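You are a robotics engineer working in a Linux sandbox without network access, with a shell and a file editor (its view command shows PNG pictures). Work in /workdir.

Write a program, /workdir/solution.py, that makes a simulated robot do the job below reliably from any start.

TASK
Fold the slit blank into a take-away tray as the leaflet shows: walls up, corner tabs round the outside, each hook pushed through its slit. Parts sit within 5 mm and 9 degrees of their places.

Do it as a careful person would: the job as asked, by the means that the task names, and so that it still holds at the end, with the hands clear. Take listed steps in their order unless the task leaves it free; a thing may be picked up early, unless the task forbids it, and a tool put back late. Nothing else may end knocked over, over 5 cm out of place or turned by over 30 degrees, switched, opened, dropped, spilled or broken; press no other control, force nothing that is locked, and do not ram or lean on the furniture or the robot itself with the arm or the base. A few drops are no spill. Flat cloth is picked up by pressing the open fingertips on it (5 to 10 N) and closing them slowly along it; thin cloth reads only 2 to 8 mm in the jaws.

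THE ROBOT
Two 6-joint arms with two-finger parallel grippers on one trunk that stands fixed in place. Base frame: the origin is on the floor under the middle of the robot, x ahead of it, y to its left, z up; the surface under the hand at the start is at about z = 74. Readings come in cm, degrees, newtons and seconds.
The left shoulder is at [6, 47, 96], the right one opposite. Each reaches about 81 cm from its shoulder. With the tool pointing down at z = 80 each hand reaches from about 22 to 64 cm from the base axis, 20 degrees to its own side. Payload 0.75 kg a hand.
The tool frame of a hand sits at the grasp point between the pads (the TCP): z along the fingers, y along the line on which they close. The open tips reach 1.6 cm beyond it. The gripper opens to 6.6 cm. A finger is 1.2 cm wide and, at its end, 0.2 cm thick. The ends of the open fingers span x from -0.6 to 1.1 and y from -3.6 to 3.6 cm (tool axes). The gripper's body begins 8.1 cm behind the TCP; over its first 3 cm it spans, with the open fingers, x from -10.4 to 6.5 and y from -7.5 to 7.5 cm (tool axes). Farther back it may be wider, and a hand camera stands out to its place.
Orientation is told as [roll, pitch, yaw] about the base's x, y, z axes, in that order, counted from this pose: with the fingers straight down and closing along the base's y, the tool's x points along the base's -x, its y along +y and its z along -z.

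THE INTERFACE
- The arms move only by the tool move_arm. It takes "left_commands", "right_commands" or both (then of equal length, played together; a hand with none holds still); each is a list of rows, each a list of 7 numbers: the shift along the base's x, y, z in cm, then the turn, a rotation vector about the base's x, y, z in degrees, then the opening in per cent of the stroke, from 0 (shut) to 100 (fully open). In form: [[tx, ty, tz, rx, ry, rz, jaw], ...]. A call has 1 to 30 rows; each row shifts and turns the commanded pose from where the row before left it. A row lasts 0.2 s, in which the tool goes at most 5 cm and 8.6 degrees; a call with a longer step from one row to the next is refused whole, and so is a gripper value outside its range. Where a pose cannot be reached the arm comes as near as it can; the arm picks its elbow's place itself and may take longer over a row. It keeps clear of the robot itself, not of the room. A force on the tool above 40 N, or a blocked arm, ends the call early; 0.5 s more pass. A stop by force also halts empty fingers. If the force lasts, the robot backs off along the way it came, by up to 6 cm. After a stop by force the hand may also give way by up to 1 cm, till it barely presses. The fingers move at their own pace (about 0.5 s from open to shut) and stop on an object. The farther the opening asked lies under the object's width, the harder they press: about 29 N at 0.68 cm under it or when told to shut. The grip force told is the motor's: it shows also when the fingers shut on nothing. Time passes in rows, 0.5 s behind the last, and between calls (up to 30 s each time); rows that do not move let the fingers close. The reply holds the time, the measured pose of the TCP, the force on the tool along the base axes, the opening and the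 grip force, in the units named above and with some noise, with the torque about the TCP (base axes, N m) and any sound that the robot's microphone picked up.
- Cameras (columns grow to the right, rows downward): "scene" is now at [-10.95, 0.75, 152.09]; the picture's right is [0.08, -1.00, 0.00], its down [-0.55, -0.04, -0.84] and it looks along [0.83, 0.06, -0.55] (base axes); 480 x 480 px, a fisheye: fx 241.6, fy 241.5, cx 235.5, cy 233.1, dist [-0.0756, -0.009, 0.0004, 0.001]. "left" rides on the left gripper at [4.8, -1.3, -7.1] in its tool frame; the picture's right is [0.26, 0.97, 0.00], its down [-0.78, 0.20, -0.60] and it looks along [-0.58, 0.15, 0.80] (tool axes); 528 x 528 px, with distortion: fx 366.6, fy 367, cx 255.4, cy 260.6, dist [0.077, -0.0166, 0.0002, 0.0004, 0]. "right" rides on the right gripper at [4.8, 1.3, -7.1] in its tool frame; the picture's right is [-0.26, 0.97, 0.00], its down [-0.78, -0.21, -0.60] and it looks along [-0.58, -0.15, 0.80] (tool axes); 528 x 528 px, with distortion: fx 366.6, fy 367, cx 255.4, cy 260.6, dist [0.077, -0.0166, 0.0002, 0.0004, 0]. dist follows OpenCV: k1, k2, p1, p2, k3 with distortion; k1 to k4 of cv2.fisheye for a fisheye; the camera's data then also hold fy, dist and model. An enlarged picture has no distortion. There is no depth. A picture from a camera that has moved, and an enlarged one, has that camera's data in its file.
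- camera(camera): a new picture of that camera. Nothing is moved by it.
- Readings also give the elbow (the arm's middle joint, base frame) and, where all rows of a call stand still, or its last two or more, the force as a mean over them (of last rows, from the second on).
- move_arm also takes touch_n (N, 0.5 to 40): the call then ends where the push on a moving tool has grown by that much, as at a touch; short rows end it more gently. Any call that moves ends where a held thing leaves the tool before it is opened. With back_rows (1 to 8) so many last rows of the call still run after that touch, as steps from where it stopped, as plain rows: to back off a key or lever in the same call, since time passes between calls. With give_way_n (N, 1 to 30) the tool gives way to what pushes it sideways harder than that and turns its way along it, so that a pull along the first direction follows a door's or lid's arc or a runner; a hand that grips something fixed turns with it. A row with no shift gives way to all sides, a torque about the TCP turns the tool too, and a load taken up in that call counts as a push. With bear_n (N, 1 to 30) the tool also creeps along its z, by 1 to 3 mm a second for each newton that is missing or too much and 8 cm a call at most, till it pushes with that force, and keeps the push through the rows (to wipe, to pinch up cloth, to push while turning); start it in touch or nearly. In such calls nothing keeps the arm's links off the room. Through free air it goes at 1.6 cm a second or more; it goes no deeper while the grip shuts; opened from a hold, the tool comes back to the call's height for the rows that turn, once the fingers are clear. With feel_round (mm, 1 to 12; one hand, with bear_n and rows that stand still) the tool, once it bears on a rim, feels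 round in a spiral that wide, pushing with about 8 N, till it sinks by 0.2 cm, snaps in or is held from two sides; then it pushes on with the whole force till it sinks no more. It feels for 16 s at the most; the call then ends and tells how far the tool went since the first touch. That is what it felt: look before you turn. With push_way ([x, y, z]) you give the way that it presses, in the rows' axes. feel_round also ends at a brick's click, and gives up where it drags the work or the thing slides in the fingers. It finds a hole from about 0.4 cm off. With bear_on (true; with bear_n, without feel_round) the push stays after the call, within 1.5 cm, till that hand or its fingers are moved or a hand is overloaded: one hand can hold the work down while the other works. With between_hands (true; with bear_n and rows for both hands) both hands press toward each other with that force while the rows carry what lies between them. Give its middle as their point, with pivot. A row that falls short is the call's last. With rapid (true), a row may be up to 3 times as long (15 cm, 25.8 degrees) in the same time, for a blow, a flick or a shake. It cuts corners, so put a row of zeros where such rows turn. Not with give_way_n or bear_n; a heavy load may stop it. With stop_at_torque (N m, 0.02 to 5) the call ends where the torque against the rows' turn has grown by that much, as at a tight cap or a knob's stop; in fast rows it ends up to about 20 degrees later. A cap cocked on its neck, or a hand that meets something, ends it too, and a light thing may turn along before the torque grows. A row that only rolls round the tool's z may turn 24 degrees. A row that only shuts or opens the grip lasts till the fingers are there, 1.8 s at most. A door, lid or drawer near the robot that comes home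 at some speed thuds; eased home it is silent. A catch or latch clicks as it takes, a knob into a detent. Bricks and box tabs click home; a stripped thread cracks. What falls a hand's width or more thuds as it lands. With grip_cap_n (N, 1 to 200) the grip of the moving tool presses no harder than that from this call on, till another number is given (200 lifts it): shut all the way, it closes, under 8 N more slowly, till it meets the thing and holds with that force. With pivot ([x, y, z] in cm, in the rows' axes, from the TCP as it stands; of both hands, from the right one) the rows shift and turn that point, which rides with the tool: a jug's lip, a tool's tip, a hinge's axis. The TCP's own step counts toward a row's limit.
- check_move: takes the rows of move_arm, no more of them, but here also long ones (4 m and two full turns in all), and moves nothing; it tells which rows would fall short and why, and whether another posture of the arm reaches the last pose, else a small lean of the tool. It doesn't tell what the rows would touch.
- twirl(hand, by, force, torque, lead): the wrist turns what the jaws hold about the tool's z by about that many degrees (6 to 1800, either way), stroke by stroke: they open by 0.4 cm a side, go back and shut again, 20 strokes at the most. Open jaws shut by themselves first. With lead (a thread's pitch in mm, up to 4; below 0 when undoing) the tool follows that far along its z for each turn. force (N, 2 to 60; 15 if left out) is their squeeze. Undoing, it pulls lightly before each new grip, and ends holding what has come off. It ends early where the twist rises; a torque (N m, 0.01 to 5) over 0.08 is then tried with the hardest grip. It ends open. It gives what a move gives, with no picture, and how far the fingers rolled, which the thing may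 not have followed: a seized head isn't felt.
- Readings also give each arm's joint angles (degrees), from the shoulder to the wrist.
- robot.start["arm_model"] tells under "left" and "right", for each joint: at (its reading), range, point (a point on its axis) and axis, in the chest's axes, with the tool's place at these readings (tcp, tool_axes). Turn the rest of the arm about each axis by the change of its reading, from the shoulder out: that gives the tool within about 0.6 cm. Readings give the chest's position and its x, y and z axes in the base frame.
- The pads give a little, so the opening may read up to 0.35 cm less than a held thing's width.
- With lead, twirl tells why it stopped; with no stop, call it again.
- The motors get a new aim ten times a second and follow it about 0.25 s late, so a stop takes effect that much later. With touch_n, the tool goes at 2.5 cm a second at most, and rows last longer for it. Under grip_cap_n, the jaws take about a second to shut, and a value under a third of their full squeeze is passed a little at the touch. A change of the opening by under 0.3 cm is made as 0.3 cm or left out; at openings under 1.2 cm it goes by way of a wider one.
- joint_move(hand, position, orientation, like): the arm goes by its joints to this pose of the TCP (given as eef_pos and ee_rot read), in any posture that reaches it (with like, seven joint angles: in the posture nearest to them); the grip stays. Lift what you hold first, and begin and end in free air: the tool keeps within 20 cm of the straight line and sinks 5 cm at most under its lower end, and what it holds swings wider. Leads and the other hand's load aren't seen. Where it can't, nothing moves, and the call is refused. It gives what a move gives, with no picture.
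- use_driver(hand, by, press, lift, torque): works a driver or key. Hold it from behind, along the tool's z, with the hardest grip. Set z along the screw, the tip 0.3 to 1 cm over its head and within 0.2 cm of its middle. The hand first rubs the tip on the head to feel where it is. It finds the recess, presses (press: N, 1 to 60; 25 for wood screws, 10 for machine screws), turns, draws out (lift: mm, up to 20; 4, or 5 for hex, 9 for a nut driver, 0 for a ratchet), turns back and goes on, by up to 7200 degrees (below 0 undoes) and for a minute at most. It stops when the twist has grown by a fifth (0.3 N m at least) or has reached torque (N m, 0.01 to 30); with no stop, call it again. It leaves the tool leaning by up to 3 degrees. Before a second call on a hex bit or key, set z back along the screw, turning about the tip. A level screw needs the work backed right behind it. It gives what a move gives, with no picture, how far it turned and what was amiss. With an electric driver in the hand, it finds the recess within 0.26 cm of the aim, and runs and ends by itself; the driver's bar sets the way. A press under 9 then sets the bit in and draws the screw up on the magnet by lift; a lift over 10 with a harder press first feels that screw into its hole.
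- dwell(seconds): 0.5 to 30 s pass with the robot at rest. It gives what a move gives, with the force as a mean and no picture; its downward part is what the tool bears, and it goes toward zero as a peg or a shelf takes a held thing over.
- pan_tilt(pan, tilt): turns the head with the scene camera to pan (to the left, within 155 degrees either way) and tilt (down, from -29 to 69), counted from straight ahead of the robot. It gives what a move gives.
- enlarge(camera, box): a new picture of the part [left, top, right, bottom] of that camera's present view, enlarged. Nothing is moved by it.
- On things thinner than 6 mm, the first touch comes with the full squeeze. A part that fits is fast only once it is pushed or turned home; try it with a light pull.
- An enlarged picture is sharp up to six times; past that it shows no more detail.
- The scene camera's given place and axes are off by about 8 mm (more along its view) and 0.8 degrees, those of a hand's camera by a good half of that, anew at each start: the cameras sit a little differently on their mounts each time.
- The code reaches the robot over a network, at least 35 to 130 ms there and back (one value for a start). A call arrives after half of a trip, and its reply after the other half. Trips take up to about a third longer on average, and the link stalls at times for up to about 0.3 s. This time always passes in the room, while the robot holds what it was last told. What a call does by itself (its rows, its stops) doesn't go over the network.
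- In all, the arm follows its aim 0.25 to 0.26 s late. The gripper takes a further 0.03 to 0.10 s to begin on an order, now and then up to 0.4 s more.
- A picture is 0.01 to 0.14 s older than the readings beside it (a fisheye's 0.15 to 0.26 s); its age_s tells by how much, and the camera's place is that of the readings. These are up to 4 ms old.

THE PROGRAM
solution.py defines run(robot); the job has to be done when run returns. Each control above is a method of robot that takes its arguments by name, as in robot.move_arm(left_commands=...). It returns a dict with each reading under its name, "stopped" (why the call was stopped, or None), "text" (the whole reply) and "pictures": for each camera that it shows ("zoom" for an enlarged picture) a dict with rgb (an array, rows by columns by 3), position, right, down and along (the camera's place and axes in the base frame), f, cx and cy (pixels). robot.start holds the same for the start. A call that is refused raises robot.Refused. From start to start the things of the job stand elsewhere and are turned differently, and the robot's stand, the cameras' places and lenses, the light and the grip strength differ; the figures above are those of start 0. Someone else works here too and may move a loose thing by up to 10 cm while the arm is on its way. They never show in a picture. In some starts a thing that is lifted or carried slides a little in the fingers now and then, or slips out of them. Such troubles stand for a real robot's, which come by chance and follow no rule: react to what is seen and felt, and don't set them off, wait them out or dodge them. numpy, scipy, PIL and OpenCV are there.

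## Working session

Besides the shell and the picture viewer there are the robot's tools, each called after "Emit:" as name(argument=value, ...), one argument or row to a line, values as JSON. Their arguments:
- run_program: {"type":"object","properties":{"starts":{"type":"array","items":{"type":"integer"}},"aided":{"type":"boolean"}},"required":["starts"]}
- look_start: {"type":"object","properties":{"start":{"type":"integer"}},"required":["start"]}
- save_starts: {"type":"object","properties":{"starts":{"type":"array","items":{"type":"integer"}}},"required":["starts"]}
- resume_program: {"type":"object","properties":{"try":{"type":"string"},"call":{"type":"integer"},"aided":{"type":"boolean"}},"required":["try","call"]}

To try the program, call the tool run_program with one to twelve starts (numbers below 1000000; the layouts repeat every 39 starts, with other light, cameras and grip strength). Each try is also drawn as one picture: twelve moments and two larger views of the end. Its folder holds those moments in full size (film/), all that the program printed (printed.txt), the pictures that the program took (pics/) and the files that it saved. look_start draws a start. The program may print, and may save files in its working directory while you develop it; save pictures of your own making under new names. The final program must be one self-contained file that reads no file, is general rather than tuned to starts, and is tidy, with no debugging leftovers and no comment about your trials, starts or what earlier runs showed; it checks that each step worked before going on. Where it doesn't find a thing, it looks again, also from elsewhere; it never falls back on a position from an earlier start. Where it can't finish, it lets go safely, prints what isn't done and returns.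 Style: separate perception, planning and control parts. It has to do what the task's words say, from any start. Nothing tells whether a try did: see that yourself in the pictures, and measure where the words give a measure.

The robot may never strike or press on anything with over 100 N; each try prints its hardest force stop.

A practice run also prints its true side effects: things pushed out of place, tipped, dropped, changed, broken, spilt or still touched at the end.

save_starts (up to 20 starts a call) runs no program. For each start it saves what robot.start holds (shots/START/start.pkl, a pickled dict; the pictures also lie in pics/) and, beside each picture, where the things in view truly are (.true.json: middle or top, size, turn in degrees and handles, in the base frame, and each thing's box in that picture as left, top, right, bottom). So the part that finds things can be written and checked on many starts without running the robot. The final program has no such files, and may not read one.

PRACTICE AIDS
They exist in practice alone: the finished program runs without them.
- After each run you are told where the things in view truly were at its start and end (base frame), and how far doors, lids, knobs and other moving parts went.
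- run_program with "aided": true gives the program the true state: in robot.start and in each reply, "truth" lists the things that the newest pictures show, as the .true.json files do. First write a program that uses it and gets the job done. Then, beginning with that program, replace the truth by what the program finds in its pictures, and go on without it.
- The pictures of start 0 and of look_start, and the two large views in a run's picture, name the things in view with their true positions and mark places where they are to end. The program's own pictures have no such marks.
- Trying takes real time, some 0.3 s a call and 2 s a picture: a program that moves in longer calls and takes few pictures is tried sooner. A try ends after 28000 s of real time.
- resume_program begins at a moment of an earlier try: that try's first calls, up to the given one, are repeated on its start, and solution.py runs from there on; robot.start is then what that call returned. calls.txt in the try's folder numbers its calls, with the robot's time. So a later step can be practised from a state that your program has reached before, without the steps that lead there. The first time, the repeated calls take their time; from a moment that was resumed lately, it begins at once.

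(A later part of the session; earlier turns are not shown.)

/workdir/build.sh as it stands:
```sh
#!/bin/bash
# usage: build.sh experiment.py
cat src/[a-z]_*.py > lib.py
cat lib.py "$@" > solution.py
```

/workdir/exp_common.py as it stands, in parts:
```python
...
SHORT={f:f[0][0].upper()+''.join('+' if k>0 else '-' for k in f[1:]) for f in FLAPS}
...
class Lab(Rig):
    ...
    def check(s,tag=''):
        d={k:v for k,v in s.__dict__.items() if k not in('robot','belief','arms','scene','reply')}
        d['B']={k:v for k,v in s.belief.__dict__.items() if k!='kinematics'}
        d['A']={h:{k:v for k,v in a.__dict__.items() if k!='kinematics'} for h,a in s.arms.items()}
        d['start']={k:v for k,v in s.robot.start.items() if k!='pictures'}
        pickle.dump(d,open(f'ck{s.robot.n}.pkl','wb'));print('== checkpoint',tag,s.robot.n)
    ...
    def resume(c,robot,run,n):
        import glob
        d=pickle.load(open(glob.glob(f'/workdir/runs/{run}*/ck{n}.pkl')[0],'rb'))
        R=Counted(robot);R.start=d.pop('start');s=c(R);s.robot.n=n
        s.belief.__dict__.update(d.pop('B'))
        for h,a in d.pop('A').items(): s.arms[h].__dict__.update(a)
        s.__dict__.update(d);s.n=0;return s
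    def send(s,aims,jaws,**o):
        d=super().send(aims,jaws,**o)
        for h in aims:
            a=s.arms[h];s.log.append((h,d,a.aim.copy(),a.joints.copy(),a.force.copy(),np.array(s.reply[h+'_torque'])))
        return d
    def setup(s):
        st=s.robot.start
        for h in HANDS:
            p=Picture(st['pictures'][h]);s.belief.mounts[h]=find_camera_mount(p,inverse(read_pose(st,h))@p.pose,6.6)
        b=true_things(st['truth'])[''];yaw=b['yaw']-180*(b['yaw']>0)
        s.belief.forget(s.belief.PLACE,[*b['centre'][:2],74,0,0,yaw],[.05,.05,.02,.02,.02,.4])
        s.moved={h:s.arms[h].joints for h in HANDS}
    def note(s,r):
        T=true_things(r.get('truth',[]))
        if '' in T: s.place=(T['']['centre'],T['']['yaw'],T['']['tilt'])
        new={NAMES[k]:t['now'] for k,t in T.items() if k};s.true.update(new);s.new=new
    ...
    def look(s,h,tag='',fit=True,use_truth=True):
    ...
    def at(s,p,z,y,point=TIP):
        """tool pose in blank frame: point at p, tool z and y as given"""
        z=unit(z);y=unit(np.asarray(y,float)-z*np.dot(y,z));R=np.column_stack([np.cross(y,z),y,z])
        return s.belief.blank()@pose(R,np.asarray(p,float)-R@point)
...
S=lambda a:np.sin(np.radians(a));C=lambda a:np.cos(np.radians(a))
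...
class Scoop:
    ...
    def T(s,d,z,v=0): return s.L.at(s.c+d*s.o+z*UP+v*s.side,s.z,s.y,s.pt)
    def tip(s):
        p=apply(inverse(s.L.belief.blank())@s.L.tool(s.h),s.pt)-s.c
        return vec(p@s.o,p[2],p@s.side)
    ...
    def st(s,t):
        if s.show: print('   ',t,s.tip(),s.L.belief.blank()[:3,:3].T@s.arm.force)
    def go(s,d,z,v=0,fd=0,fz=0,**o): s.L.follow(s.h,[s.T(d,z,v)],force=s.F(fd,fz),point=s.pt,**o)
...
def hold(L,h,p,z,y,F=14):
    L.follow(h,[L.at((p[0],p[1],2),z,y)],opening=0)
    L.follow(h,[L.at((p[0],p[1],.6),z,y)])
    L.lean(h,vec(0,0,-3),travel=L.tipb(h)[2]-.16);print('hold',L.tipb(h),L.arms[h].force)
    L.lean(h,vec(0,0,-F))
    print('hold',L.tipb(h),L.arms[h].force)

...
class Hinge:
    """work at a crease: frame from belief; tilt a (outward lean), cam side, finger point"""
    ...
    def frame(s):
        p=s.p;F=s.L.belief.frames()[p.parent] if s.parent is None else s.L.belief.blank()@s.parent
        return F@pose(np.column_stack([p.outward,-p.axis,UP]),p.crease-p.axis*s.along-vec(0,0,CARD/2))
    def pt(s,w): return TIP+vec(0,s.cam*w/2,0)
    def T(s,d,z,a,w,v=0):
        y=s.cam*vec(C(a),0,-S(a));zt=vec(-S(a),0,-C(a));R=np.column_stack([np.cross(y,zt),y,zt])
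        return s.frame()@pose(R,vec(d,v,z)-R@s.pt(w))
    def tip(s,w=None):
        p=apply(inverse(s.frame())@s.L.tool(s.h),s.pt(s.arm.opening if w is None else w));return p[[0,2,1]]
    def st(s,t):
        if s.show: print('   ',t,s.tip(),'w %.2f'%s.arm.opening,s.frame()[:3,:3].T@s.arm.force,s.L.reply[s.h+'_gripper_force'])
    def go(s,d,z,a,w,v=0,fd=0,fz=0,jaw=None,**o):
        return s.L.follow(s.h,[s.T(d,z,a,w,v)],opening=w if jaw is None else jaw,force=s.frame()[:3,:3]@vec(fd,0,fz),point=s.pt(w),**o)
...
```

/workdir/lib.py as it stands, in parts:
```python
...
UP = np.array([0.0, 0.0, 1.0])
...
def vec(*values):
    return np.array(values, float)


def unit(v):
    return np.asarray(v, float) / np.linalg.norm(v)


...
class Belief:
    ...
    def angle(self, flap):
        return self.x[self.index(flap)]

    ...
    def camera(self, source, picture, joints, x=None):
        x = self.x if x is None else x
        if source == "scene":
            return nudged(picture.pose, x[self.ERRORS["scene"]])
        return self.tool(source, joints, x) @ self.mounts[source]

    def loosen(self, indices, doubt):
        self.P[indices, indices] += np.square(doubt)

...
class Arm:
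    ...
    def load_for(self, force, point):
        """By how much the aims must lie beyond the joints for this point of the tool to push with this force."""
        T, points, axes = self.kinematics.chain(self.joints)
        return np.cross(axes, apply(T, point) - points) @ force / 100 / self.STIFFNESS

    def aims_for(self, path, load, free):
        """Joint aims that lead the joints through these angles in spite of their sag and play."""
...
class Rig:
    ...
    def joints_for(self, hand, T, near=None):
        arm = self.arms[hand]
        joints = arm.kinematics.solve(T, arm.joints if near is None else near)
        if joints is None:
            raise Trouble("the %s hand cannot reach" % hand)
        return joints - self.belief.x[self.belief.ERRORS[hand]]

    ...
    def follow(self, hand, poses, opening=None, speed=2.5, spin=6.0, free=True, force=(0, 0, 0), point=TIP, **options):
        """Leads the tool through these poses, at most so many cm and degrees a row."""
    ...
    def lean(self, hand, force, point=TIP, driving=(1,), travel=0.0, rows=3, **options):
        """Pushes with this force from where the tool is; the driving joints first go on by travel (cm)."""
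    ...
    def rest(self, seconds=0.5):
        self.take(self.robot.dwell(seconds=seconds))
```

View /workdir/start0/pics/000_scene.png

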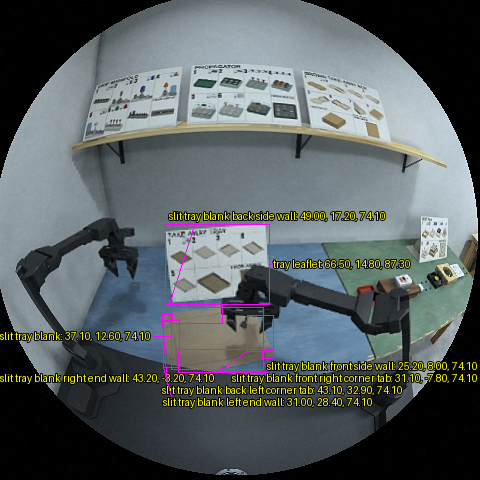

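```bash
cd /workdir; cat > e10.py <<'EOF'
def try_lift(L,h,flap,along,cam,a,P,top,gap=.35,press=2,look=True,step=2.5,w=6.59):
    s=Hinge(L,h,flap,along,cam,show=False);r=3.79;A=s.arm;pt=s.pt(w)
    s.go(r+gap+.3,1.0,a,w)
    if look: L.rest();L.look(h)
    s.go(r+gap,.7,a,w);s.go(r+gap,.35,a,w);o=[s.tip(w)]
    L.lean(h,vec(0,0,-press),pt,travel=s.tip()[1]-.03);o.append(s.tip(w));f=[s.frame()[:3,:3].T@A.force]
    d0,z0,v0=s.tip(w);A.goal=A.joints.copy()
    s.go(r-.05,z0,a,w,v0,fd=-P*.5,fz=-press,free=False,speed=.1);o.append(s.tip(w))
    s.go(r-.05,z0,a,w,v0,fd=-P,fz=-press,free=False,speed=.1);o.append(s.tip(w));f.append(s.frame()[:3,:3].T@A.force)
    d1,z1,v1=s.tip(w);R=s.frame()[:3,:3]
    if d1>r-.4:
        ts=np.arange(step,top+.1,step);aims=[];q=None
        for t in ts:
            q=L.joints_for(h,s.T(d1-r+r*C(t),z1+r*S(t),a,w,v1),q)
            aims+=A.aims_for([q],A.load_for(R@(P*vec(-C(t),0,-S(t))+1*vec(-S(t),0,C(t))),pt),False)
        L.send({h:aims},{h:[A.jaw]*len(aims)})
    o.append(s.tip(w));f.append(s.frame()[:3,:3].T@A.force)
    L.note(L.robot.camera(camera=h))
    F=s.frame();tang=unit(np.cross(UP,F[:3,3]+r*R[:,0]-A.kinematics.shoulder))
    print('RES',SHORT[flap],'off %.0f a %d P %d press %d ->'%(np.degrees(np.arccos(abs(tang@R[:,0]))),a,P,press),L.new.get(flap),*o,'F',*[np.round(x) for x in f],L.place)
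    return s
def run(robot):
    L=Lab(robot);L.setup()
    L.robot.pan_tilt(pan=0,tilt=55)
    z=(-S(35),0,-C(35))
    L.follow('right',[L.at((13,3,9),z,(0,1,0))]);L.rest();L.look('right')
    hold(L,'right',(-5,2),z,(0,1,0),18)
    L.belief.loosen([0,1,5],[.1,.1,.5]);L.check('held')
    for flap,along in ((('side',1),11),(('end',-1),-4),(('end',-1),7)):
        s=Hinge(L,'left',flap,along,1);s.go(5.3,6,20,6.6);s.go(5.3,1.6,20,6.6);L.rest();L.look('left')
        for a in (10,20,30):
            for P in (6,11):
                s=try_lift(L,'left',flap,along,1,a,P,7.5)
                d,z,v=s.tip();s.go(max(d,3.8)+.6,z+.3,a,6.6,free=False);L.belief.loosen([0,1,5],[.05,.05,.2])
        s.go(5.3,6,20,6.6)
EOF
./build.sh exp_common.py e10.py
```

```text
(no output)
```

Emit:
run_program(
  starts=[2],
  aided=true,
)

```text
start 2: the program ran to its end; ended at 199 s after 216 calls; force stops 0; side effects: hooked tray is still touched; picture: runs/029_start2/film.png
truly, at the start (base frame, cm): slit tray blank middle [35.3, 4.4, 74.1], turned -80.0 degrees; slit tray blank right end wall middle [38.3, -12.2, 74.1], turned to 0.0 degrees (shut 90.0, open 0.0); slit tray blank front right corner tab middle [25.5, -14.4, 74.1], turned to 0.0 degrees (shut 90.0, open 0.0); slit tray blank left end wall middle [32.4, 21.1, 74.1], turned to 0.0 degrees (shut 90.0, open 0.0); slit tray blank front side wall middle [22.8, 2.2, 74.1], turned to 0.0 degrees (shut 90.0, open 0.0); slit tray blank back left corner tab middle [45.1, 23.3, 74.1], turned to 0.0 degrees (shut 90.0, open 0.0); slit tray blank back right corner tab middle [51.0, -9.9, 74.1], turned to 0.0 degrees (shut 90.0, open 0.0); slit tray blank back left hook middle [44.7, 25.4, 74.1], turned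 to 0.0 degrees (shut 90.0, open 0.0); slit tray blank back right hook middle [51.4, -12.0, 74.1], turned to 0.0 degrees (shut 90.0, open 0.0); slit tray blank back side wall middle [47.9, 6.7, 74.1], turned to 0.0 degrees (shut 90.0, open 0.0); tray leaflet middle [72.1, -5.3, 87.3], turned -78.0 degrees
truly, at the end (base frame, cm): slit tray blank middle [35.3, 4.5, 74.1], turned -79.0 degrees; slit tray blank left end wall middle [31.9, 21.1, 74.1], turned to 0.1 degrees (shut 90.0, open 0.0); slit tray blank front left hook middle [18.9, 20.6, 74.1], turned to -0.0 degrees (shut 90.0, open 0.0); slit tray blank front left corner tab middle [19.3, 18.4, 74.1], turned to 0.0 degrees (shut 90.0, open 0.0); slit tray blank back side wall middle [47.8, 7.0, 74.1], turned to 0.3 degrees (shut 90.0, open 0.0); slit tray blank front side wall middle [22.8, 2.0, 74.1], turned to 0.1 degrees (shut 90.0, open 0.0); slit tray blank back left corner tab middle [44.6, 23.6, 74.1], turned to 0.0 degrees (shut 90.0, open 0.0); slit tray blank back left hook middle [44.2, 25.7, 74.1], turned to -0.0 degrees (shut 90.0, open 0.0); slit tray blank right end wall middle [38.7, -12.1, 74.1], turned to 0.1 degrees (shut 90.0, open 0.0); slit tray blank front right corner tab middle [26.0, -14.5, 74.1], turned to 0.0 degrees (shut 90.0, open 0.0); tray leaflet middle [72.1, -5.3, 87.3], turned -78.0 degrees
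truly, parts that move: slit tray blank right end wall turns from 90 (shut) to 0 (open) degrees: 0 at the start, 0 to 0.1 on the way, 0.1 at the end; slit tray blank front right corner tab turns from 90 (shut) to 0 (open) degrees: 0 at the start, 0 to 0 on the way, 0 at the end; slit tray blank left end wall turns from 90 (shut) to 0 (open) degrees: 0 at the start, 0 to 6.2 on the way, 0.1 at the end; slit tray blank front side wall turns from 90 (shut) to 0 (open) degrees: 0 at the start, 0 to 0.1 on the way, 0.1 at the end; slit tray blank back left corner tab turns from 90 (shut) to 0 (open) degrees: 0 at the start, 0 to 0 on the way, 0 at the end; slit tray blank back right corner tab turns from 90 (shut) to 0 (open) degrees: 0 at the start, 0 to 0 on the way, 0 at the end; slit tray blank back left hook turns from 90 (shut) to 0 (open) degrees: 0 at the start, 0 to 0 on the way, -0 at the end; slit tray blank back right hook turns from 90 (shut) to 0 (open) degrees: 0 at the start, 0 to 0 on the way, -0 at the end
6 press 2 -> 3.9 [ 4.08  0.41 -0.01] [ 4.29 -0.06  0.21] [ 3.76 -0.15  0.24] [ 3.74 -0.16  0.22] [3.7 0.2 0.3] F [2. 2. 4.] [10.  6.  4.] [ 6.  1. -9.] ([35.1, 4.6, 74.1], -79.0, 0)
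 left 156 0.90 corr [ 0.01 -0.   -0.04  0.01 -0.13 -0.01] tip [-16.64   4.07   2.61] E-=1 ([35.1, 4.6, 74.1], -79.0, 0)
RES E- off 49 a 30 P 11 press 2 -> 4.2 [4.15 0.27 0.02] [ 4.35 -0.18  0.07] [ 3.72 -0.22  0.05] [ 3.71 -0.22  0.03] [3.64 0.16 0.04] F [0. 2. 3.] [15.  3.  5.] [11. -1. -9.] ([35.1, 4.6, 74.1], -79.0, 0)
 left 182 0.77 corr [-0.37  0.06 -0.02  0.42 -0.88  0.06] tip [-17.45  -7.33   2.57]  ([35.2, 4.6, 74.1], -79.0, 0)
 left 174 0.78 corr [ 0.18  0.39 -0.08  0.8  -0.25 -0.01] tip [-16.63  -6.83   1.4 ]  ([35.2, 4.6, 74.1], -79.0, 0)
RES E- off 64 a 10 P 6 press 2 -> 5.7 [4.14 0.41 0.04] [ 4.42 -0.11  0.19] [ 3.8  -0.22  0.25] [ 3.76 -0.22  0.25] [3.77 0.12 0.22] F [3. 2. 3.] [11.  2.  5.] [  6.   0. -10.] ([35.2, 4.6, 74.1], -79.0, 0)
 left 163 0.76 corr [-0.02 -0.   -0.    0.01 -0.01 -0.06] tip [-16.29  -7.12   1.56]  ([35.2, 4.6, 74.1], -79.0, 0)
RES E- off 64 a 10 P 11 press 2 -> 0.1 [ 4.16  0.31 -0.01] [ 4.42 -0.09  0.14] [ 3.78 -0.13  0.06] [2.32 0.2  0.37] [2.32 0.2  0.37] F [3. 2. 3.] [ 2.  1. -1.] [ 2.  1. -1.] ([35.3, 4.5, 74.1], -79.0, 0)
 left 204 0.81 corr [ 0.08 -0.13  0.03 -0.47 -0.44 -0.41] tip [-16.07  -6.88   2.22]  ([35.3, 4.5, 74.1], -79.0, 0)
RES E- off 64 a 20 P 6 press 2 -> 0.1 [4.14 0.33 0.03] [4.19 0.06 0.06] [3.51 0.12 0.14] [3.23 0.17 0.26] [3.23 0.17 0.26] F [-2. -1.  3.] [4. 2. 3.] [4. 2. 3.] ([35.3, 4.5, 74.1], -79.0, 0)
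 left 205 0.82 corr [-0.   -0.01  0.   -0.02  0.01 -0.02] tip [-16.38  -6.95   2.11]  ([35.3, 4.5, 74.1], -79.0, 0)
RES E- off 64 a 20 P 11 press 2 -> 0.1 [4.15 0.28 0.03] [ 4.29 -0.02  0.11] [3.29 0.18 0.19] [2.58 0.37 0.25] [2.58 0.37 0.25] F [ 0. -0.  4.] [5. 2. 1.] [5. 2. 1.] ([35.3, 4.5, 74.1], -79.0, 0)
 left 205 0.80 corr [ 0.47 -0.35  0.28 -1.45 -0.85 -0.58] tip [-16.07  -6.77   2.98]  ([35.3, 4.5, 74.1], -79.0, 0)
RES E- off 63 a 30 P 6 press 2 -> 0.1 [ 4.08  0.38 -0.04] [ 4.38 -0.07  0.16] [3.42 0.04 0.23] [3.08 0.16 0.31] [3.08 0.16 0.31] F [1. 1. 3.] [3. 1. 3.] [3. 1. 3.] ([35.3, 4.5, 74.1], -79.0, 0)
 left 197 0.76 corr [ 0.03 -0.   -0.01  0.03 -0.02  0.11] tip [-16.67  -6.84   2.72]  ([35.3, 4.5, 74.1], -79.0, 0)
RES E- off 63 a 30 P 11 press 2 -> 0.1 [4.05 0.38 0.07] [ 4.3  -0.04  0.19] [3.24 0.15 0.35] [2.72 0.31 0.52] [2.72 0.31 0.52] F [2. 1. 4.] [5. 2. 2.] [5. 2. 2.] ([35.3, 4.5, 74.1], -79.0, 0)
```

```bash
cd /workdir; grep RES runs/029*/printed.txt | cut -c1-190; grep " left " runs/029*/printed.txt | cut -c1-70
```

```text
RES S+ off 45 a 10 P 6 press 2 -> 1.0 [4.16 0.29 0.03] [ 4.09 -0.15  0.11] [ 3.8  -0.26  0.23] [ 3.69 -0.24  0.32] [ 2.19  0.01 -0.59] F [-2.  1.  3.] [11. -4. -4.] [10. -9. -6.] ([35.3, 4.5
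RES S+ off 45 a 10 P 11 press 2 -> 4.2 [ 4.09  0.33 -0.02] [ 3.96 -0.17  0.15] [ 3.73 -0.16  0.16] [ 3.68 -0.16  0.21] [3.46 0.07 0.39] F [-9.  9.  5.] [21. -9. -4.] [15. -2. -6.] ([35.1, 4.
RES S+ off 45 a 20 P 6 press 2 -> 0.8 [4.1  0.33 0.14] [ 4.   -0.07  0.24] [ 3.76 -0.11  0.21] [ 3.73 -0.11  0.24] [ 2.28  0.22 -0.82] F [-2.  2.  5.] [ 20. -11.  -5.] [ 11. -11.  -6.] ([35.
RES S+ off 45 a 20 P 11 press 2 -> 5.3 [4.13 0.2  0.05] [ 4.11 -0.09  0.11] [ 3.72 -0.08  0.08] [ 3.7  -0.08  0.1 ] [3.6  0.25 0.16] F [-7.  9.  5.] [20. -7. -5.] [ 23. -10.  -9.] ([35.0, 4.
RES S+ off 45 a 30 P 6 press 2 -> 0.0 [ 4.22  0.55 -0.05] [ 4.04 -0.06  0.09] [ 3.71 -0.06  0.06] [ 3.68 -0.06  0.09] [ 1.88  0.17 -1.13] F [-3.  4.  7.] [ 23. -11.  -5.] [ 13. -12.  -7.] ([
RES S+ off 45 a 30 P 11 press 2 -> 4.8 [3.93 0.02 0.1 ] [ 3.9  -0.04  0.11] [ 3.71 -0.07  0.11] [3.67 0.05 0.23] [3.6  0.37 0.27] F [-0.  1.  4.] [ 6.  4. -2.] [ 26. -11.  -7.] ([35.0, 4.7, 
RES E- off 49 a 10 P 6 press 2 -> 6.2 [4.11 0.33 0.04] [ 4.27 -0.12  0.24] [ 4.21 -0.14  0.19] [ 3.73 -0.15  0.21] [3.73 0.28 0.22] F [-1. -1.  3.] [11.  4.  6.] [ 6.  0. -9.] ([35.0, 4.7, 7
RES E- off 49 a 10 P 11 press 2 -> 6.2 [ 4.07  0.35 -0.06] [ 4.22 -0.08  0.01] [ 3.75 -0.13  0.16] [ 3.73 -0.13  0.14] [3.64 0.25 0.08] F [2. 2. 2.] [19.  6.  2.] [11. -0. -9.] ([35.1, 4.6, 
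RES E- off 49 a 20 P 6 press 2 -> 0.0 [4.19 0.38 0.07] [ 4.31 -0.08  0.2 ] [ 3.76 -0.14  0.22] [ 3.74 -0.14  0.15] [2.71 0.67 0.52] F [1. 2. 4.] [10.  2.  5.] [ 1.  1. -7.] ([35.1, 4.6, 74.1
RES E- off 49 a 20 P 11 press 2 -> 4.8 [4.01 0.29 0.  ] [ 4.19 -0.06  0.09] [ 3.73 -0.17  0.08] [ 3.72 -0.17  0.08] [3.66 0.29 0.14] F [2. 3. 3.] [16.  6.  3.] [12.  1. -9.] ([35.1, 4.6, 74.
RES E- off 49 a 30 P 6 press 2 -> 3.9 [ 4.08  0.41 -0.01] [ 4.29 -0.06  0.21] [ 3.76 -0.15  0.24] [ 3.74 -0.16  0.22] [3.7 0.2 0.3] F [2. 2. 4.] [10.  6.  4.] [ 6.  1. -9.] ([35.1, 4.6, 74.1
RES E- off 49 a 30 P 11 press 2 -> 4.2 [4.15 0.27 0.02] [ 4.35 -0.18  0.07] [ 3.72 -0.22  0.05] [ 3.71 -0.22  0.03] [3.64 0.16 0.04] F [0. 2. 3.] [15.  3.  5.] [11. -1. -9.] ([35.1, 4.6, 74.
RES E- off 64 a 10 P 6 press 2 -> 5.7 [4.14 0.41 0.04] [ 4.42 -0.11  0.19] [ 3.8  -0.22  0.25] [ 3.76 -0.22  0.25] [3.77 0.12 0.22] F [3. 2. 3.] [11.  2.  5.] [  6.   0. -10.] ([35.2, 4.6, 7
RES E- off 64 a 10 P 11 press 2 -> 0.1 [ 4.16  0.31 -0.01] [ 4.42 -0.09  0.14] [ 3.78 -0.13  0.06] [2.32 0.2  0.37] [2.32 0.2  0.37] F [3. 2. 3.] [ 2.  1. -1.] [ 2.  1. -1.] ([35.3, 4.5, 74.
RES E- off 64 a 20 P 6 press 2 -> 0.1 [4.14 0.33 0.03] [4.19 0.06 0.06] [3.51 0.12 0.14] [3.23 0.17 0.26] [3.23 0.17 0.26] F [-2. -1.  3.] [4. 2. 3.] [4. 2. 3.] ([35.3, 4.5, 74.1], -79.0, 0)
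RES E- off 64 a 20 P 11 press 2 -> 0.1 [4.15 0.28 0.03] [ 4.29 -0.02  0.11] [3.29 0.18 0.19] [2.58 0.37 0.25] [2.58 0.37 0.25] F [ 0. -0.  4.] [5. 2. 1.] [5. 2. 1.] ([35.3, 4.5, 74.1], -79.0
RES E- off 63 a 30 P 6 press 2 -> 0.1 [ 4.08  0.38 -0.04] [ 4.38 -0.07  0.16] [3.42 0.04 0.23] [3.08 0.16 0.31] [3.08 0.16 0.31] F [1. 1. 3.] [3. 1. 3.] [3. 1. 3.] ([35.3, 4.5, 74.1], -79.0,
RES E- off 63 a 30 P 11 press 2 -> 0.1 [4.05 0.38 0.07] [ 4.3  -0.04  0.19] [3.24 0.15 0.35] [2.72 0.31 0.52] [2.72 0.31 0.52] F [2. 1. 4.] [5. 2. 2.] [5. 2. 2.] ([35.3, 4.5, 74.1], -79.0, 0
 left 224 0.95 corr [ 0.1  -0.7  -0.33 -2.59 -0.47  0.7 ] tip [-10.24 
 left 145 0.91 corr [ 0.15 -0.09 -0.01  0.05  0.1  -0.05] tip [-10.76 
 left 132 0.92 corr [ 0.    0.04  0.13  0.25  0.21 -0.01] tip [-11.11 
 left 180 0.92 corr [ 0.19 -0.04  0.03 -0.13 -0.25 -0.3 ] tip [-11.04 
 left 183 0.94 corr [ 0.   -0.03 -0.01  0.03 -0.    0.04] tip [-10.89 
 left 193 0.94 corr [ 0.03 -0.05  0.    0.08 -0.03  0.01] tip [-10.98 
 left 196 0.95 corr [ 0.01 -0.02 -0.   -0.07  0.01  0.01] tip [-10.79 
 left 154 0.99 corr [ 0.01  0.5  -0.13  0.14  0.22  0.38] tip [-17.77 
 left 147 0.97 corr [ 0.07  0.02  0.03  0.01 -0.11 -0.08] tip [-16.29 
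 left 143 0.99 corr [-0.01  0.01  0.    0.02 -0.08 -0.03] tip [-16.25 
 left 160 0.99 corr [-0.09  0.05 -0.06  0.03 -0.03  0.14] tip [-16.44 
 left 159 0.99 corr [-0.01 -0.   -0.02  0.01  0.02 -0.03] tip [-16.53 
 left 163 0.90 corr [-0.08 -0.04 -0.05 -0.    0.06 -0.03] tip [-16.61 
 left 156 0.90 corr [ 0.01 -0.   -0.04  0.01 -0.13 -0.01] tip [-16.64 
 left 182 0.77 corr [-0.37  0.06 -0.02  0.42 -0.88  0.06] tip [-17.45 
 left 174 0.78 corr [ 0.18  0.39 -0.08  0.8  -0.25 -0.01] tip [-16.63 
 left 163 0.76 corr [-0.02 -0.   -0.    0.01 -0.01 -0.06] tip [-16.29 
 left 204 0.81 corr [ 0.08 -0.13  0.03 -0.47 -0.44 -0.41] tip [-16.07 
 left 205 0.82 corr [-0.   -0.01  0.   -0.02  0.01 -0.02] tip [-16.38 
 left 205 0.80 corr [ 0.47 -0.35  0.28 -1.45 -0.85 -0.58] tip [-16.07 
 left 197 0.76 corr [ 0.03 -0.   -0.01  0.03 -0.02  0.11] tip [-16.67 
```

```bash
cd /workdir; cat >> exp_common.py <<'EOF'
def lift2(L,h,flap,along,cam,a=10,P=11,top=50,gap=.35,press=4,w=6.59,far=True):
    s=Hinge(L,h,flap,along,cam,show=False);r=3.79;A=s.arm;pt=s.pt(w)
    if far: s.go(r+1.5,6,a,w);s.go(r+1.5,1.6,a,w);L.rest();L.look(h)
    s.go(r+gap+.3,1.0,a,w);L.rest();L.look(h)
    s.go(r+gap,.7,a,w);s.go(r+gap,.35,a,w);o=[s.tip(w)]
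    L.lean(h,vec(0,0,-press),pt,travel=s.tip()[1]-.03);o.append(s.tip(w))
    d0,z0,v0=s.tip(w);A.goal=A.joints.copy()
    s.go(r-.05,z0,a,w,v0,fd=-P*.5,fz=-press,free=False,speed=.1);o.append(s.tip(w))
    s.go(r-.05,z0,a,w,v0,fd=-P,fz=-press,free=False,speed=.1);o.append(s.tip(w))
    d1,z1,v1=s.tip(w);R=s.frame()[:3,:3]
    if d1>r-.4:
        ts=np.r_[np.arange(2.5,10,2.5),np.arange(10,top+.1,5)];aims=[];q=None
        for t in ts:
            q=L.joints_for(h,s.T(d1-r+r*C(t),z1+r*S(t),a,w,v1),q);p=np.interp(t,[15,50],[P,P*.6])
            aims+=A.aims_for([q],A.load_for(R@(p*vec(-C(t),0,-S(t))+1*vec(-S(t),0,C(t))),pt),False)
        L.send({h:aims},{h:[A.jaw]*len(aims)})
    o.append(s.tip(w));print('lift',*o,s.frame()[:3,:3].T@A.force)
    L.look(h,'lifted',fit=False)
    d,z,v=s.tip(w);s.go(d+.9,z+.5,a,w,free=False);s.go(r+1,z+.3,a,w);L.rest();L.look(h,'released')
    s.show=True
    return s
def stroke(s,top,a=10,w=6.59,dwell=0,r=2.8):
    L,h=s.L,s.h;t0=L.belief.angle(s.flap)
    e=vec(3.79*C(t0),3.79*S(t0));low=max(.35,e[1]-1.0)
    s.go(e[0]+.8,e[1]+.5,a,w);s.go(e[0]+.6,low,a,w)
    ts=np.linspace(t0,top,int(abs(top-t0)/7)+2);path=[]
    for t in ts:
        z=max(low,min(r,3.79*S(t)-1.0));path.append(s.T(max(3.79*C(t),z/np.tan(np.radians(t)) if t>85 else -9)-.1 if t<=85 else z/np.tan(np.radians(t)),z,a,w))
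    L.follow(h,path,point=s.pt(w),free=False,force=s.frame()[:3,:3]@vec(-1,0,0));s.st('pushed')
    if dwell: L.rest(dwell)
    L.look(h,'pushed',fit=False)
    s.go(3.5,3,a,w,free=False);s.go(4.6,3,a,w);L.rest();L.look(h,'released')
EOF
cat > e11.py <<'EOF'
def run(robot):
    L=Lab(robot);L.setup()
    L.robot.pan_tilt(pan=0,tilt=55)
    z=(-S(35),0,-C(35))
    L.follow('right',[L.at((13,3,9),z,(0,1,0))]);L.rest();L.look('right')
    hold(L,'right',(-5,2),z,(0,1,0),18)
    L.belief.loosen([0,1,5],[.1,.1,.5]);L.check('held')
    s=lift2(L,'left',('end',-1),-2,1);L.check('end lifted')
    for dw in (0,0,0,25,0): stroke(s,90,dwell=dw)
    L.rest(25);L.look('left','later')
    s.go(5,8,10,6.6)
    L.check('end 90')
    s=lift2(L,'left',('side',1),11,1);L.check('side lifted')
    stroke(s,90,dwell=25);stroke(s,90);L.check('side 90')
EOF
./build.sh exp_common.py e11.py
```

```text
(no output)
```

Emit:
run_program(
  starts=[2],
  aided=true,
)

```text
start 2: the program ran to its end; ended at 189 s after 105 calls; force stops 0; side effects: hooked tray is still touched; picture: runs/030_start2/film.png
truly, at the start (base frame, cm): slit tray blank middle [35.3, 4.4, 74.1], turned -80.0 degrees; slit tray blank right end wall middle [38.3, -12.2, 74.1], turned to 0.0 degrees (shut 90.0, open 0.0); slit tray blank front right corner tab middle [25.5, -14.4, 74.1], turned to 0.0 degrees (shut 90.0, open 0.0); slit tray blank left end wall middle [32.4, 21.1, 74.1], turned to 0.0 degrees (shut 90.0, open 0.0); slit tray blank front side wall middle [22.8, 2.2, 74.1], turned to 0.0 degrees (shut 90.0, open 0.0); slit tray blank back left corner tab middle [45.1, 23.3, 74.1], turned to 0.0 degrees (shut 90.0, open 0.0); slit tray blank back right corner tab middle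 [51.0, -9.9, 74.1], turned to 0.0 degrees (shut 90.0, open 0.0); slit tray blank back left hook middle [44.7, 25.4, 74.1], turned to 0.0 degrees (shut 90.0, open 0.0); slit tray blank back right hook middle [51.4, -12.0, 74.1], turned to 0.0 degrees (shut 90.0, open 0.0); slit tray blank back side wall middle [47.9, 6.7, 74.1], turned to 0.0 degrees (shut 90.0, open 0.0); tray leaflet middle [72.1, -5.3, 87.3], turned -78.0 degrees
truly, at the end (base frame, cm): slit tray blank middle [35.2, 4.6, 74.1], turned -79.0 degrees; slit tray blank back left corner tab middle [44.8, 23.5, 74.1], turned to 0.0 degrees (shut 90.0, open 0.0); slit tray blank back side wall middle [47.8, 6.9, 74.1], turned to 0.3 degrees (shut 90.0, open 0.0); slit tray blank left end wall middle [32.1, 21.3, 74.1], turned to 0.0 degrees (shut 90.0, open 0.0); slit tray blank front side wall middle [22.6, 2.2, 74.1], turned to 0.0 degrees (shut 90.0, open 0.0); slit tray blank right end wall middle [38.3, -12.1, 74.1], turned to 0.0 degrees (shut 90.0, open 0.0); slit tray blank back right corner tab middle [51.0, -9.6, 74.1], turned to 0.0 degrees (shut 90.0, open 0.0); slit tray blank front right corner tab middle [25.6, -14.3, 74.1], turned to 0.0 degrees (shut 90.0, open 0.0); slit tray blank back right hook middle [51.4, -11.7, 74.1], turned to -0.0 degrees (shut 90.0, open 0.0); tray leaflet middle [72.1, -5.3, 87.3], turned -78.0 degrees
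truly, parts that move: slit tray blank right end wall turns from 90 (shut) to 0 (open) degrees: 0 at the start, 0 to 0 on the way, 0 at the end; slit tray blank front right corner tab turns from 90 (shut) to 0 (open) degrees: 0 at the start, 0 to 0 on the way, 0 at the end; slit tray blank left end wall turns from 90 (shut) to 0 (open) degrees: 0 at the start, 0 to 0 on the way, 0 at the end; slit tray blank front side wall turns from 90 (shut) to 0 (open) degrees: 0 at the start, 0 to 0 on the way, 0 at the end; slit tray blank back left corner tab turns from 90 (shut) to 0 (open) degrees: 0 at the start, 0 to 0 on the way, 0 at the end; slit tray blank back right corner tab turns from 90 (shut) to 0 (open) degrees: 0 at the start, 0 to 0 on the way, 0 at the end; slit tray blank back left hook turns from 90 (shut) to 0 (open) degrees: 0 at the start, 0 to 0 on the way, -0 at the end; slit tray blank back right hook turns from 90 (shut) to 0 (open) degrees: 0 at the start, 0 to 0 on the way, -0 at the end
78 0.4 ] [ 1.23  0.09 -7.2 ]
lifted  ([35.4, 4.5, 74.1], -80.0, 0)
released left 165 0.99 corr [-0.03  0.   -0.04 -0.07  0.02  0.05] tip [-16.46   2.17   3.61]  ([35.4, 4.5, 74.1], -80.0, 0)
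== checkpoint end lifted 26
    pushed [-0.17  2.79  0.05] w 6.61 [7.44 4.79 1.6 ] 0.0
pushed  ([35.4, 4.5, 74.1], -80.0, 0)
released left 166 0.99 corr [ 0.03 -0.   -0.   -0.04 -0.07 -0.01] tip [-16.31   2.1    3.66]  ([35.4, 4.5, 74.1], -80.0, 0)
    pushed [-0.08  2.8   0.04] w 6.61 [8.56 6.02 2.1 ] 0.1
pushed  ([35.4, 4.5, 74.1], -80.0, 0)
released left 165 0.99 corr [-0.01  0.02 -0.02 -0.    0.01 -0.04] tip [-16.43   2.1    3.6 ]  ([35.4, 4.5, 74.1], -80.0, 0)
    pushed [-0.16  2.8   0.  ] w 6.61 [8.15 5.99 1.6 ] 0.1
pushed  ([35.4, 4.5, 74.1], -80.0, 0)
released left 165 0.99 corr [ 0.02 -0.01  0.   -0.01 -0.06 -0.03] tip [-16.34   2.15   3.6 ]  ([35.4, 4.5, 74.1], -80.0, 0)
    pushed [-0.17  2.82  0.14] w 6.61 [7.81 4.63 1.2 ] 0.0
pushed  ([35.4, 4.5, 74.1], -80.0, 0)
released left 165 0.99 corr [-0.01  0.03 -0.    0.02 -0.05  0.  ] tip [-16.42   1.95   3.72]  ([35.4, 4.5, 74.1], -80.0, 0)
    pushed [-0.17  2.8  -0.01] w 6.61 [7.6  5.17 1.8 ] 0.0
pushed  ([35.4, 4.5, 74.1], -80.0, 0)
released left 164 0.99 corr [-0.02 -0.   -0.03 -0.    0.02  0.02] tip [-16.34   2.07   3.56]  ([35.4, 4.5, 74.1], -80.0, 0)
later left 164 0.99 corr [ 0.01  0.   -0.   -0.   -0.02  0.01] tip [-16.34   2.07   3.55]  ([35.4, 4.5, 74.1], -80.0, 0)
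== checkpoint end 90 70
 left 179 0.90 corr [-0.38 -0.35  0.01 -0.11 -0.22  0.3 ] tip [-10.69  12.51   2.19]  ([35.4, 4.5, 74.1], -80.0, 0)
 left 146 0.91 corr [-0.02  0.05  0.12  0.26  0.2   0.03] tip [-11.04  12.09   1.74]  ([35.4, 4.5, 74.1], -80.0, 0)
lift [ 4.05  0.25 -0.01] [ 3.99 -0.13  0.12] [ 3.76 -0.12  0.17] [ 3.65 -0.13  0.27] [ 0.57  1.85 -0.49] [  9.77 -11.21  -6.2 ]
lifted  ([35.2, 4.6, 74.1], -79.0, 0)
released left 201 0.93 corr [ 0.17 -0.06  0.04 -0.07 -0.31 -0.38] tip [-11.04  12.77   2.64]  ([35.2, 4.6, 74.1], -79.0, 0)
== checkpoint side lifted 88
    pushed [-0.32  2.76 -0.15] w 6.61 [  9.93 -12.47  -5.3 ] 0.1
pushed  ([35.2, 4.6, 74.1], -79.0, 0)
released left 238 0.97 corr [ 0.04 -0.04  0.   -0.04 -0.05 -0.08] tip [-11.09  12.33   3.51]  ([35.2, 4.6, 74.1], -79.0, 0)
    pushed [-0.29  2.76 -0.17] w 6.61 [ 10.8  -11.61  -5.1 ] 0.1
pushed  ([35.2, 4.6, 74.1], -79.0, 0)
released left 234 0.95 corr [ 0.02 -0.02 -0.01  0.02 -0.   -0.02] tip [-11.11  12.27   3.44]  ([35.2, 4.6, 74.1], -79.0, 0)
== checkpoint side 90 105
```

```bash
cd /workdir; cut -c1-170 runs/030*/printed.txt
```

```text
 right 92 0.96 corr [ 0.27 -0.05 -0.21  0.09 -0.81  2.96] tip [13.12  3.25  8.66]  ([35.3, 4.4, 74.1], -80.0, 0)
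hold [-4.96  2.04  0.27] [-0.6 -2.5  5.5]
hold [-4.97  2.1   0.2 ] [ 1.8  2.  22.5]
== checkpoint held 8
 left 158 0.99 corr [ 0.49 -0.1  -0.09 -1.24 -0.4   1.59] tip [-16.85   2.4    2.07]  ([35.3, 4.5, 74.1], -80.0, 0)
 left 160 0.99 corr [ 0.01  0.04  0.04 -0.08  0.05 -0.02] tip [-16.23   2.01   1.57]  ([35.3, 4.5, 74.1], -80.0, 0)
lift [ 4.18  0.41 -0.02] [ 4.27 -0.06  0.05] [ 3.86 -0.07 -0.04] [ 3.76 -0.06 -0.03] [1.67 2.78 0.4 ] [ 1.23  0.09 -7.2 ]
lifted  ([35.4, 4.5, 74.1], -80.0, 0)
released left 165 0.99 corr [-0.03  0.   -0.04 -0.07  0.02  0.05] tip [-16.46   2.17   3.61]  ([35.4, 4.5, 74.1], -80.0, 0)
== checkpoint end lifted 26
    pushed [-0.17  2.79  0.05] w 6.61 [7.44 4.79 1.6 ] 0.0
pushed  ([35.4, 4.5, 74.1], -80.0, 0)
released left 166 0.99 corr [ 0.03 -0.   -0.   -0.04 -0.07 -0.01] tip [-16.31   2.1    3.66]  ([35.4, 4.5, 74.1], -80.0, 0)
    pushed [-0.08  2.8   0.04] w 6.61 [8.56 6.02 2.1 ] 0.1
pushed  ([35.4, 4.5, 74.1], -80.0, 0)
released left 165 0.99 corr [-0.01  0.02 -0.02 -0.    0.01 -0.04] tip [-16.43   2.1    3.6 ]  ([35.4, 4.5, 74.1], -80.0, 0)
    pushed [-0.16  2.8   0.  ] w 6.61 [8.15 5.99 1.6 ] 0.1
pushed  ([35.4, 4.5, 74.1], -80.0, 0)
released left 165 0.99 corr [ 0.02 -0.01  0.   -0.01 -0.06 -0.03] tip [-16.34   2.15   3.6 ]  ([35.4, 4.5, 74.1], -80.0, 0)
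    pushed [-0.17  2.82  0.14] w 6.61 [7.81 4.63 1.2 ] 0.0
pushed  ([35.4, 4.5, 74.1], -80.0, 0)
released left 165 0.99 corr [-0.01  0.03 -0.    0.02 -0.05  0.  ] tip [-16.42   1.95   3.72]  ([35.4, 4.5, 74.1], -80.0, 0)
    pushed [-0.17  2.8  -0.01] w 6.61 [7.6  5.17 1.8 ] 0.0
pushed  ([35.4, 4.5, 74.1], -80.0, 0)
released left 164 0.99 corr [-0.02 -0.   -0.03 -0.    0.02  0.02] tip [-16.34   2.07   3.56]  ([35.4, 4.5, 74.1], -80.0, 0)
later left 164 0.99 corr [ 0.01  0.   -0.   -0.   -0.02  0.01] tip [-16.34   2.07   3.55]  ([35.4, 4.5, 74.1], -80.0, 0)
== checkpoint end 90 70
 left 179 0.90 corr [-0.38 -0.35  0.01 -0.11 -0.22  0.3 ] tip [-10.69  12.51   2.19]  ([35.4, 4.5, 74.1], -80.0, 0)
 left 146 0.91 corr [-0.02  0.05  0.12  0.26  0.2   0.03] tip [-11.04  12.09   1.74]  ([35.4, 4.5, 74.1], -80.0, 0)
lift [ 4.05  0.25 -0.01] [ 3.99 -0.13  0.12] [ 3.76 -0.12  0.17] [ 3.65 -0.13  0.27] [ 0.57  1.85 -0.49] [  9.77 -11.21  -6.2 ]
lifted  ([35.2, 4.6, 74.1], -79.0, 0)
released left 201 0.93 corr [ 0.17 -0.06  0.04 -0.07 -0.31 -0.38] tip [-11.04  12.77   2.64]  ([35.2, 4.6, 74.1], -79.0, 0)
== checkpoint side lifted 88
    pushed [-0.32  2.76 -0.15] w 6.61 [  9.93 -12.47  -5.3 ] 0.1
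pushed  ([35.2, 4.6, 74.1], -79.0, 0)
released left 238 0.97 corr [ 0.04 -0.04  0.   -0.04 -0.05 -0.08] tip [-11.09  12.33   3.51]  ([35.2, 4.6, 74.1], -79.0, 0)
    pushed [-0.29  2.76 -0.17] w 6.61 [ 10.8  -11.61  -5.1 ] 0.1
pushed  ([35.2, 4.6, 74.1], -79.0, 0)
released left 234 0.95 corr [ 0.02 -0.02 -0.01  0.02 -0.   -0.02] tip [-11.11  12.27   3.44]  ([35.2, 4.6, 74.1], -79.0, 0)
== checkpoint side 90 105
```

```bash
cd /workdir; cat > e12.py <<'EOF'
def fine(L,h,flap,along,cam,a,P,press,gap=.3,w=6.59):
    s=Hinge(L,h,flap,along,cam,show=False);r=3.79;A=s.arm;pt=s.pt(w)
    s.go(r+gap+.3,1.0,a,w);L.rest();L.look(h)
    s.go(r+gap,.7,a,w);s.go(r+gap,.35,a,w)
    L.lean(h,vec(0,0,-press),pt,travel=s.tip()[1]-.03)
    d0,z0,v0=s.tip(w);A.goal=A.joints.copy();R=s.frame()[:3,:3]
    def show(t,pic=False):
        if pic: L.note(L.robot.camera(camera=h))
        print('  %-10s'%t,np.round(s.tip(w),3),'F',np.round(R.T@A.force,1),'dq',A.joints-q0,'aim',A.aim-A.joints,L.new.get(flap) if pic else '')
    q0=A.joints.copy();print('TRY',a,P,press);show('down')
    s.go(r-.05,z0,a,w,v0,fd=-P*.5,fz=-press,free=False,speed=.1);show('half')
    s.go(r-.05,z0,a,w,v0,fd=-P,fz=-press,free=False,speed=.1);show('full')
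    d1,z1,v1=s.tip(w);a0=A.aim.copy();aims=[a0];q=None
    for t in (2.5,5,7.5):
        q=L.joints_for(h,s.T(d1-r+r*C(t),z1+r*S(t),a,w,v1),q)
        aims+=A.aims_for([q],A.load_for(R@(P*vec(-C(t),0,-S(t))+1*vec(-S(t),0,C(t))),pt),False)
    for k in (.3,.5,.7,.85,1,1.5,2,3):
        i=min(int(k),2);L.send({h:[aims[i]+(aims[i+1]-aims[i])*(k-i)]},{h:[A.jaw]});show('k%.2f'%k,k>.4)
        if s.tip(w)[0]<3.3: break
    d,z,v=s.tip();s.go(max(d,3.8)+.6,z+.3,a,6.6,free=False);L.belief.loosen([0,1,5],[.05,.05,.2])
def run(robot):
    L=Lab.resume(robot,'030',8)
    f=('end',-1);s=Hinge(L,'left',f,-2,1);s.go(5.3,6,10,6.6);s.go(5.3,1.6,10,6.6);L.rest();L.look('left')
    fine(L,'left',f,-2,1,10,11,4)
    fine(L,'left',f,-2,1,10,11,2)
    fine(L,'left',f,-2,1,20,11,4)
    fine(L,'left',f,-2,1,10,16,4)
EOF
./build.sh exp_common.py e12.py
```

```text
(no output)
```

Emit:
resume_program(
  try="030_start2",
  call=8,
  aided=true,
)

```text
start 2: the program ran to its end; ended at 77 s after 100 calls; force stops 0; side effects: hooked tray is still touched; picture: runs/031_start2/film.png
truly, at the start (base frame, cm): slit tray blank middle [35.3, 4.4, 74.1], turned -80.0 degrees; slit tray blank right end wall middle [38.3, -12.2, 74.1], turned to 0.0 degrees (shut 90.0, open 0.0); slit tray blank front right corner tab middle [25.5, -14.4, 74.1], turned to 0.0 degrees (shut 90.0, open 0.0); slit tray blank left end wall middle [32.4, 21.1, 74.1], turned to 0.0 degrees (shut 90.0, open 0.0); slit tray blank front side wall middle [22.8, 2.2, 74.1], turned to 0.0 degrees (shut 90.0, open 0.0); slit tray blank back left corner tab middle [45.1, 23.3, 74.1], turned to 0.0 degrees (shut 90.0, open 0.0); slit tray blank back right corner tab middle [51.0, -9.9, 74.1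], turned to 0.0 degrees (shut 90.0, open 0.0); slit tray blank back left hook middle [44.7, 25.4, 74.1], turned to 0.0 degrees (shut 90.0, open 0.0); slit tray blank back right hook middle [51.4, -12.0, 74.1], turned to 0.0 degrees (shut 90.0, open 0.0); slit tray blank back side wall middle [47.9, 6.7, 74.1], turned to 0.0 degrees (shut 90.0, open 0.0); tray leaflet middle [72.1, -5.3, 87.3], turned -78.0 degrees
truly, at the end (base frame, cm): slit tray blank middle [35.6, 4.3, 74.1], turned -80.0 degrees; slit tray blank left end wall middle [32.7, 21.0, 74.1], turned to 0.1 degrees (shut 90.0, open 0.0); slit tray blank back left corner tab middle [45.4, 23.1, 74.1], turned to 0.0 degrees (shut 90.0, open 0.0); slit tray blank back left hook middle [45.0, 25.2, 74.1], turned to -0.0 degrees (shut 90.0, open 0.0); slit tray blank back side wall middle [48.2, 6.5, 74.1], turned to 0.0 degrees (shut 90.0, open 0.0); slit tray blank front side wall middle [23.0, 2.1, 74.1], turned to 0.0 degrees (shut 90.0, open 0.0); slit tray blank right end wall middle [38.5, -12.4, 74.1], turned to 0.0 degrees (shut 90.0, open 0.0); slit tray blank front right corner tab middle [25.7, -14.5, 74.1], turned to 0.0 degrees (shut 90.0, open 0.0); tray leaflet middle [72.1, -5.3, 87.3], turned -78.0 degrees
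truly, parts that move: slit tray blank right end wall turns from 90 (shut) to 0 (open) degrees: 0 at the start, 0 to 0 on the way, 0 at the end; slit tray blank front right corner tab turns from 90 (shut) to 0 (open) degrees: 0 at the start, 0 to 0 on the way, 0 at the end; slit tray blank left end wall turns from 90 (shut) to 0 (open) degrees: 0 at the start, 0 to 6 on the way, 0.1 at the end; slit tray blank front side wall turns from 90 (shut) to 0 (open) degrees: 0 at the start, 0 to 0 on the way, 0 at the end; slit tray blank back left corner tab turns from 90 (shut) to 0 (open) degrees: 0 at the start, 0 to 0 on the way, 0 at the end; slit tray blank back right corner tab turns from 90 (shut) to 0 (open) degrees: 0 at the start, 0 to 0 on the way, 0 at the end; slit tray blank back left hook turns from 90 (shut) to 0 (open) degrees: 0 at the start, 0 to 0 on the way, -0 at the end; slit tray blank back right hook turns from 90 (shut) to 0 (open) degrees: 0 at the start, 0 to 0 on the way, -0 at the end
] aim [ 2.38 -1.33 -1.29  1.04 -0.29 -0.14] 0.4
  k0.70      [ 3.73 -0.1   0.09] F [12.  -1.6 -4.7] dq [ 0.5   0.21 -0.48 -0.52 -0.12  0.32] aim [ 2.38 -1.76 -1.14  1.31 -0.46 -0.36] 1.0
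  k0.85      [ 3.73 -0.09  0.09] F [10.  -3.2 -8.4] dq [ 0.5   0.19 -0.48 -0.56 -0.14  0.45] aim [ 2.38 -2.05 -1.17  1.24 -0.36 -0.41] 1.0
  k1.00      [3.73 0.05 0.1 ] F [11.2 -0.4 -9.5] dq [ 0.57 -0.06 -0.49 -1.16  0.01  1.31] aim [ 2.32 -2.1  -1.19  1.74 -0.43 -1.18] 2.8
  k1.50      [3.71 0.06 0.09] F [ 9.9 -3.6 -8.3] dq [ 0.53 -0.07 -0.46 -0.9  -0.01  1.04] aim [ 2.36 -2.21 -1.2   1.27 -0.3  -0.67] 3.0
  k2.00      [3.71 0.1  0.09] F [ 9.4 -2.7 -9. ] dq [ 0.57 -0.16 -0.41 -1.01 -0.08  1.15] aim [ 2.32 -2.23 -1.25  1.15 -0.12 -0.53] 3.6
  k3.00      [3.67 0.25 0.08] F [  8.5  -3.5 -10.3] dq [ 0.59 -0.38 -0.48 -1.38  0.15  1.58] aim [ 2.3  -2.24 -1.23  1.08 -0.14 -0.46] 6.0
 left 162 0.99 corr [-0.03  0.11  0.03  0.16 -0.06  0.16] tip [-16.25   1.9    1.54]  ([35.5, 4.4, 74.1], -80.0, 0)
TRY 10 16 4
  down       [ 4.31 -0.14  0.2 ] F [ 0.8 -0.2  4.2] dq [0. 0. 0. 0. 0. 0.] aim [ 0.02 -0.12 -0.07 -0.04 -0.18  0.16] 
  half       [ 3.76 -0.14  0.22] F [14.9  3.2  8.3] dq [ 0.56  0.25 -0.51  0.12 -0.25  0.15] aim [ 1.83 -0.3  -0.96  0.55 -1.12  0.4 ] 
  full       [ 3.75 -0.13  0.22] F [23.1  5.   4.2] dq [ 0.74  0.25 -0.56 -0.43 -0.24  0.56] aim [ 3.34 -0.62 -1.59  1.33 -1.52 -0.01] 
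  k0.30      [ 3.73 -0.12  0.21] F [24.1  4.1 -0.4] dq [ 0.74  0.25 -0.59 -0.44 -0.21  0.58] aim [ 3.34 -1.26 -1.61  1.21 -1.38  0.02] 
  k0.50      [ 3.72 -0.11  0.21] F [17.7  1.7 -1.5] dq [ 0.75  0.25 -0.61 -0.43 -0.17  0.48] aim [ 3.34 -1.67 -1.62  1.12 -1.31  0.15] 0.5
  k0.70      [ 3.71 -0.07  0.2 ] F [21.2  1.9 -5.1] dq [ 0.74  0.25 -0.76 -0.47  0.14  0.34] aim [ 3.34 -2.09 -1.51  1.07 -1.5   0.32] 1.2
  k0.85      [ 3.71 -0.07  0.2 ] F [13.8 -2.2 -7.4] dq [ 0.73  0.26 -0.78 -0.48  0.15  0.34] aim [ 3.35 -2.42 -1.52  1.01 -1.43  0.35] 1.2
  k1.00      [ 3.7  -0.07  0.18] F [17.5 -0.4 -9.4] dq [ 0.7   0.25 -0.75 -0.31  0.07  0.16] aim [ 3.39 -2.73 -1.58  0.78 -1.27  0.54] 1.3
  k1.50      [ 3.69 -0.07  0.18] F [ 17.7   0.  -11. ] dq [ 0.7   0.25 -0.78 -0.32  0.1   0.18] aim [ 3.38 -2.82 -1.53  0.74 -1.17  0.6 ] 1.3
  k2.00      [3.67 0.03 0.16] F [ 14.5  -3.1 -10.3] dq [ 0.73  0.1  -0.78 -0.49  0.17  0.35] aim [ 3.35 -2.76 -1.52  0.85 -1.11  0.49] 3.1
  k3.00      [3.65 0.18 0.18] F [15.7 -0.9 -9.2] dq [ 0.74 -0.16 -0.73 -0.42  0.29  0.41] aim [ 3.4  -2.68 -1.54  0.66 -0.96  0.58] 5.1
```

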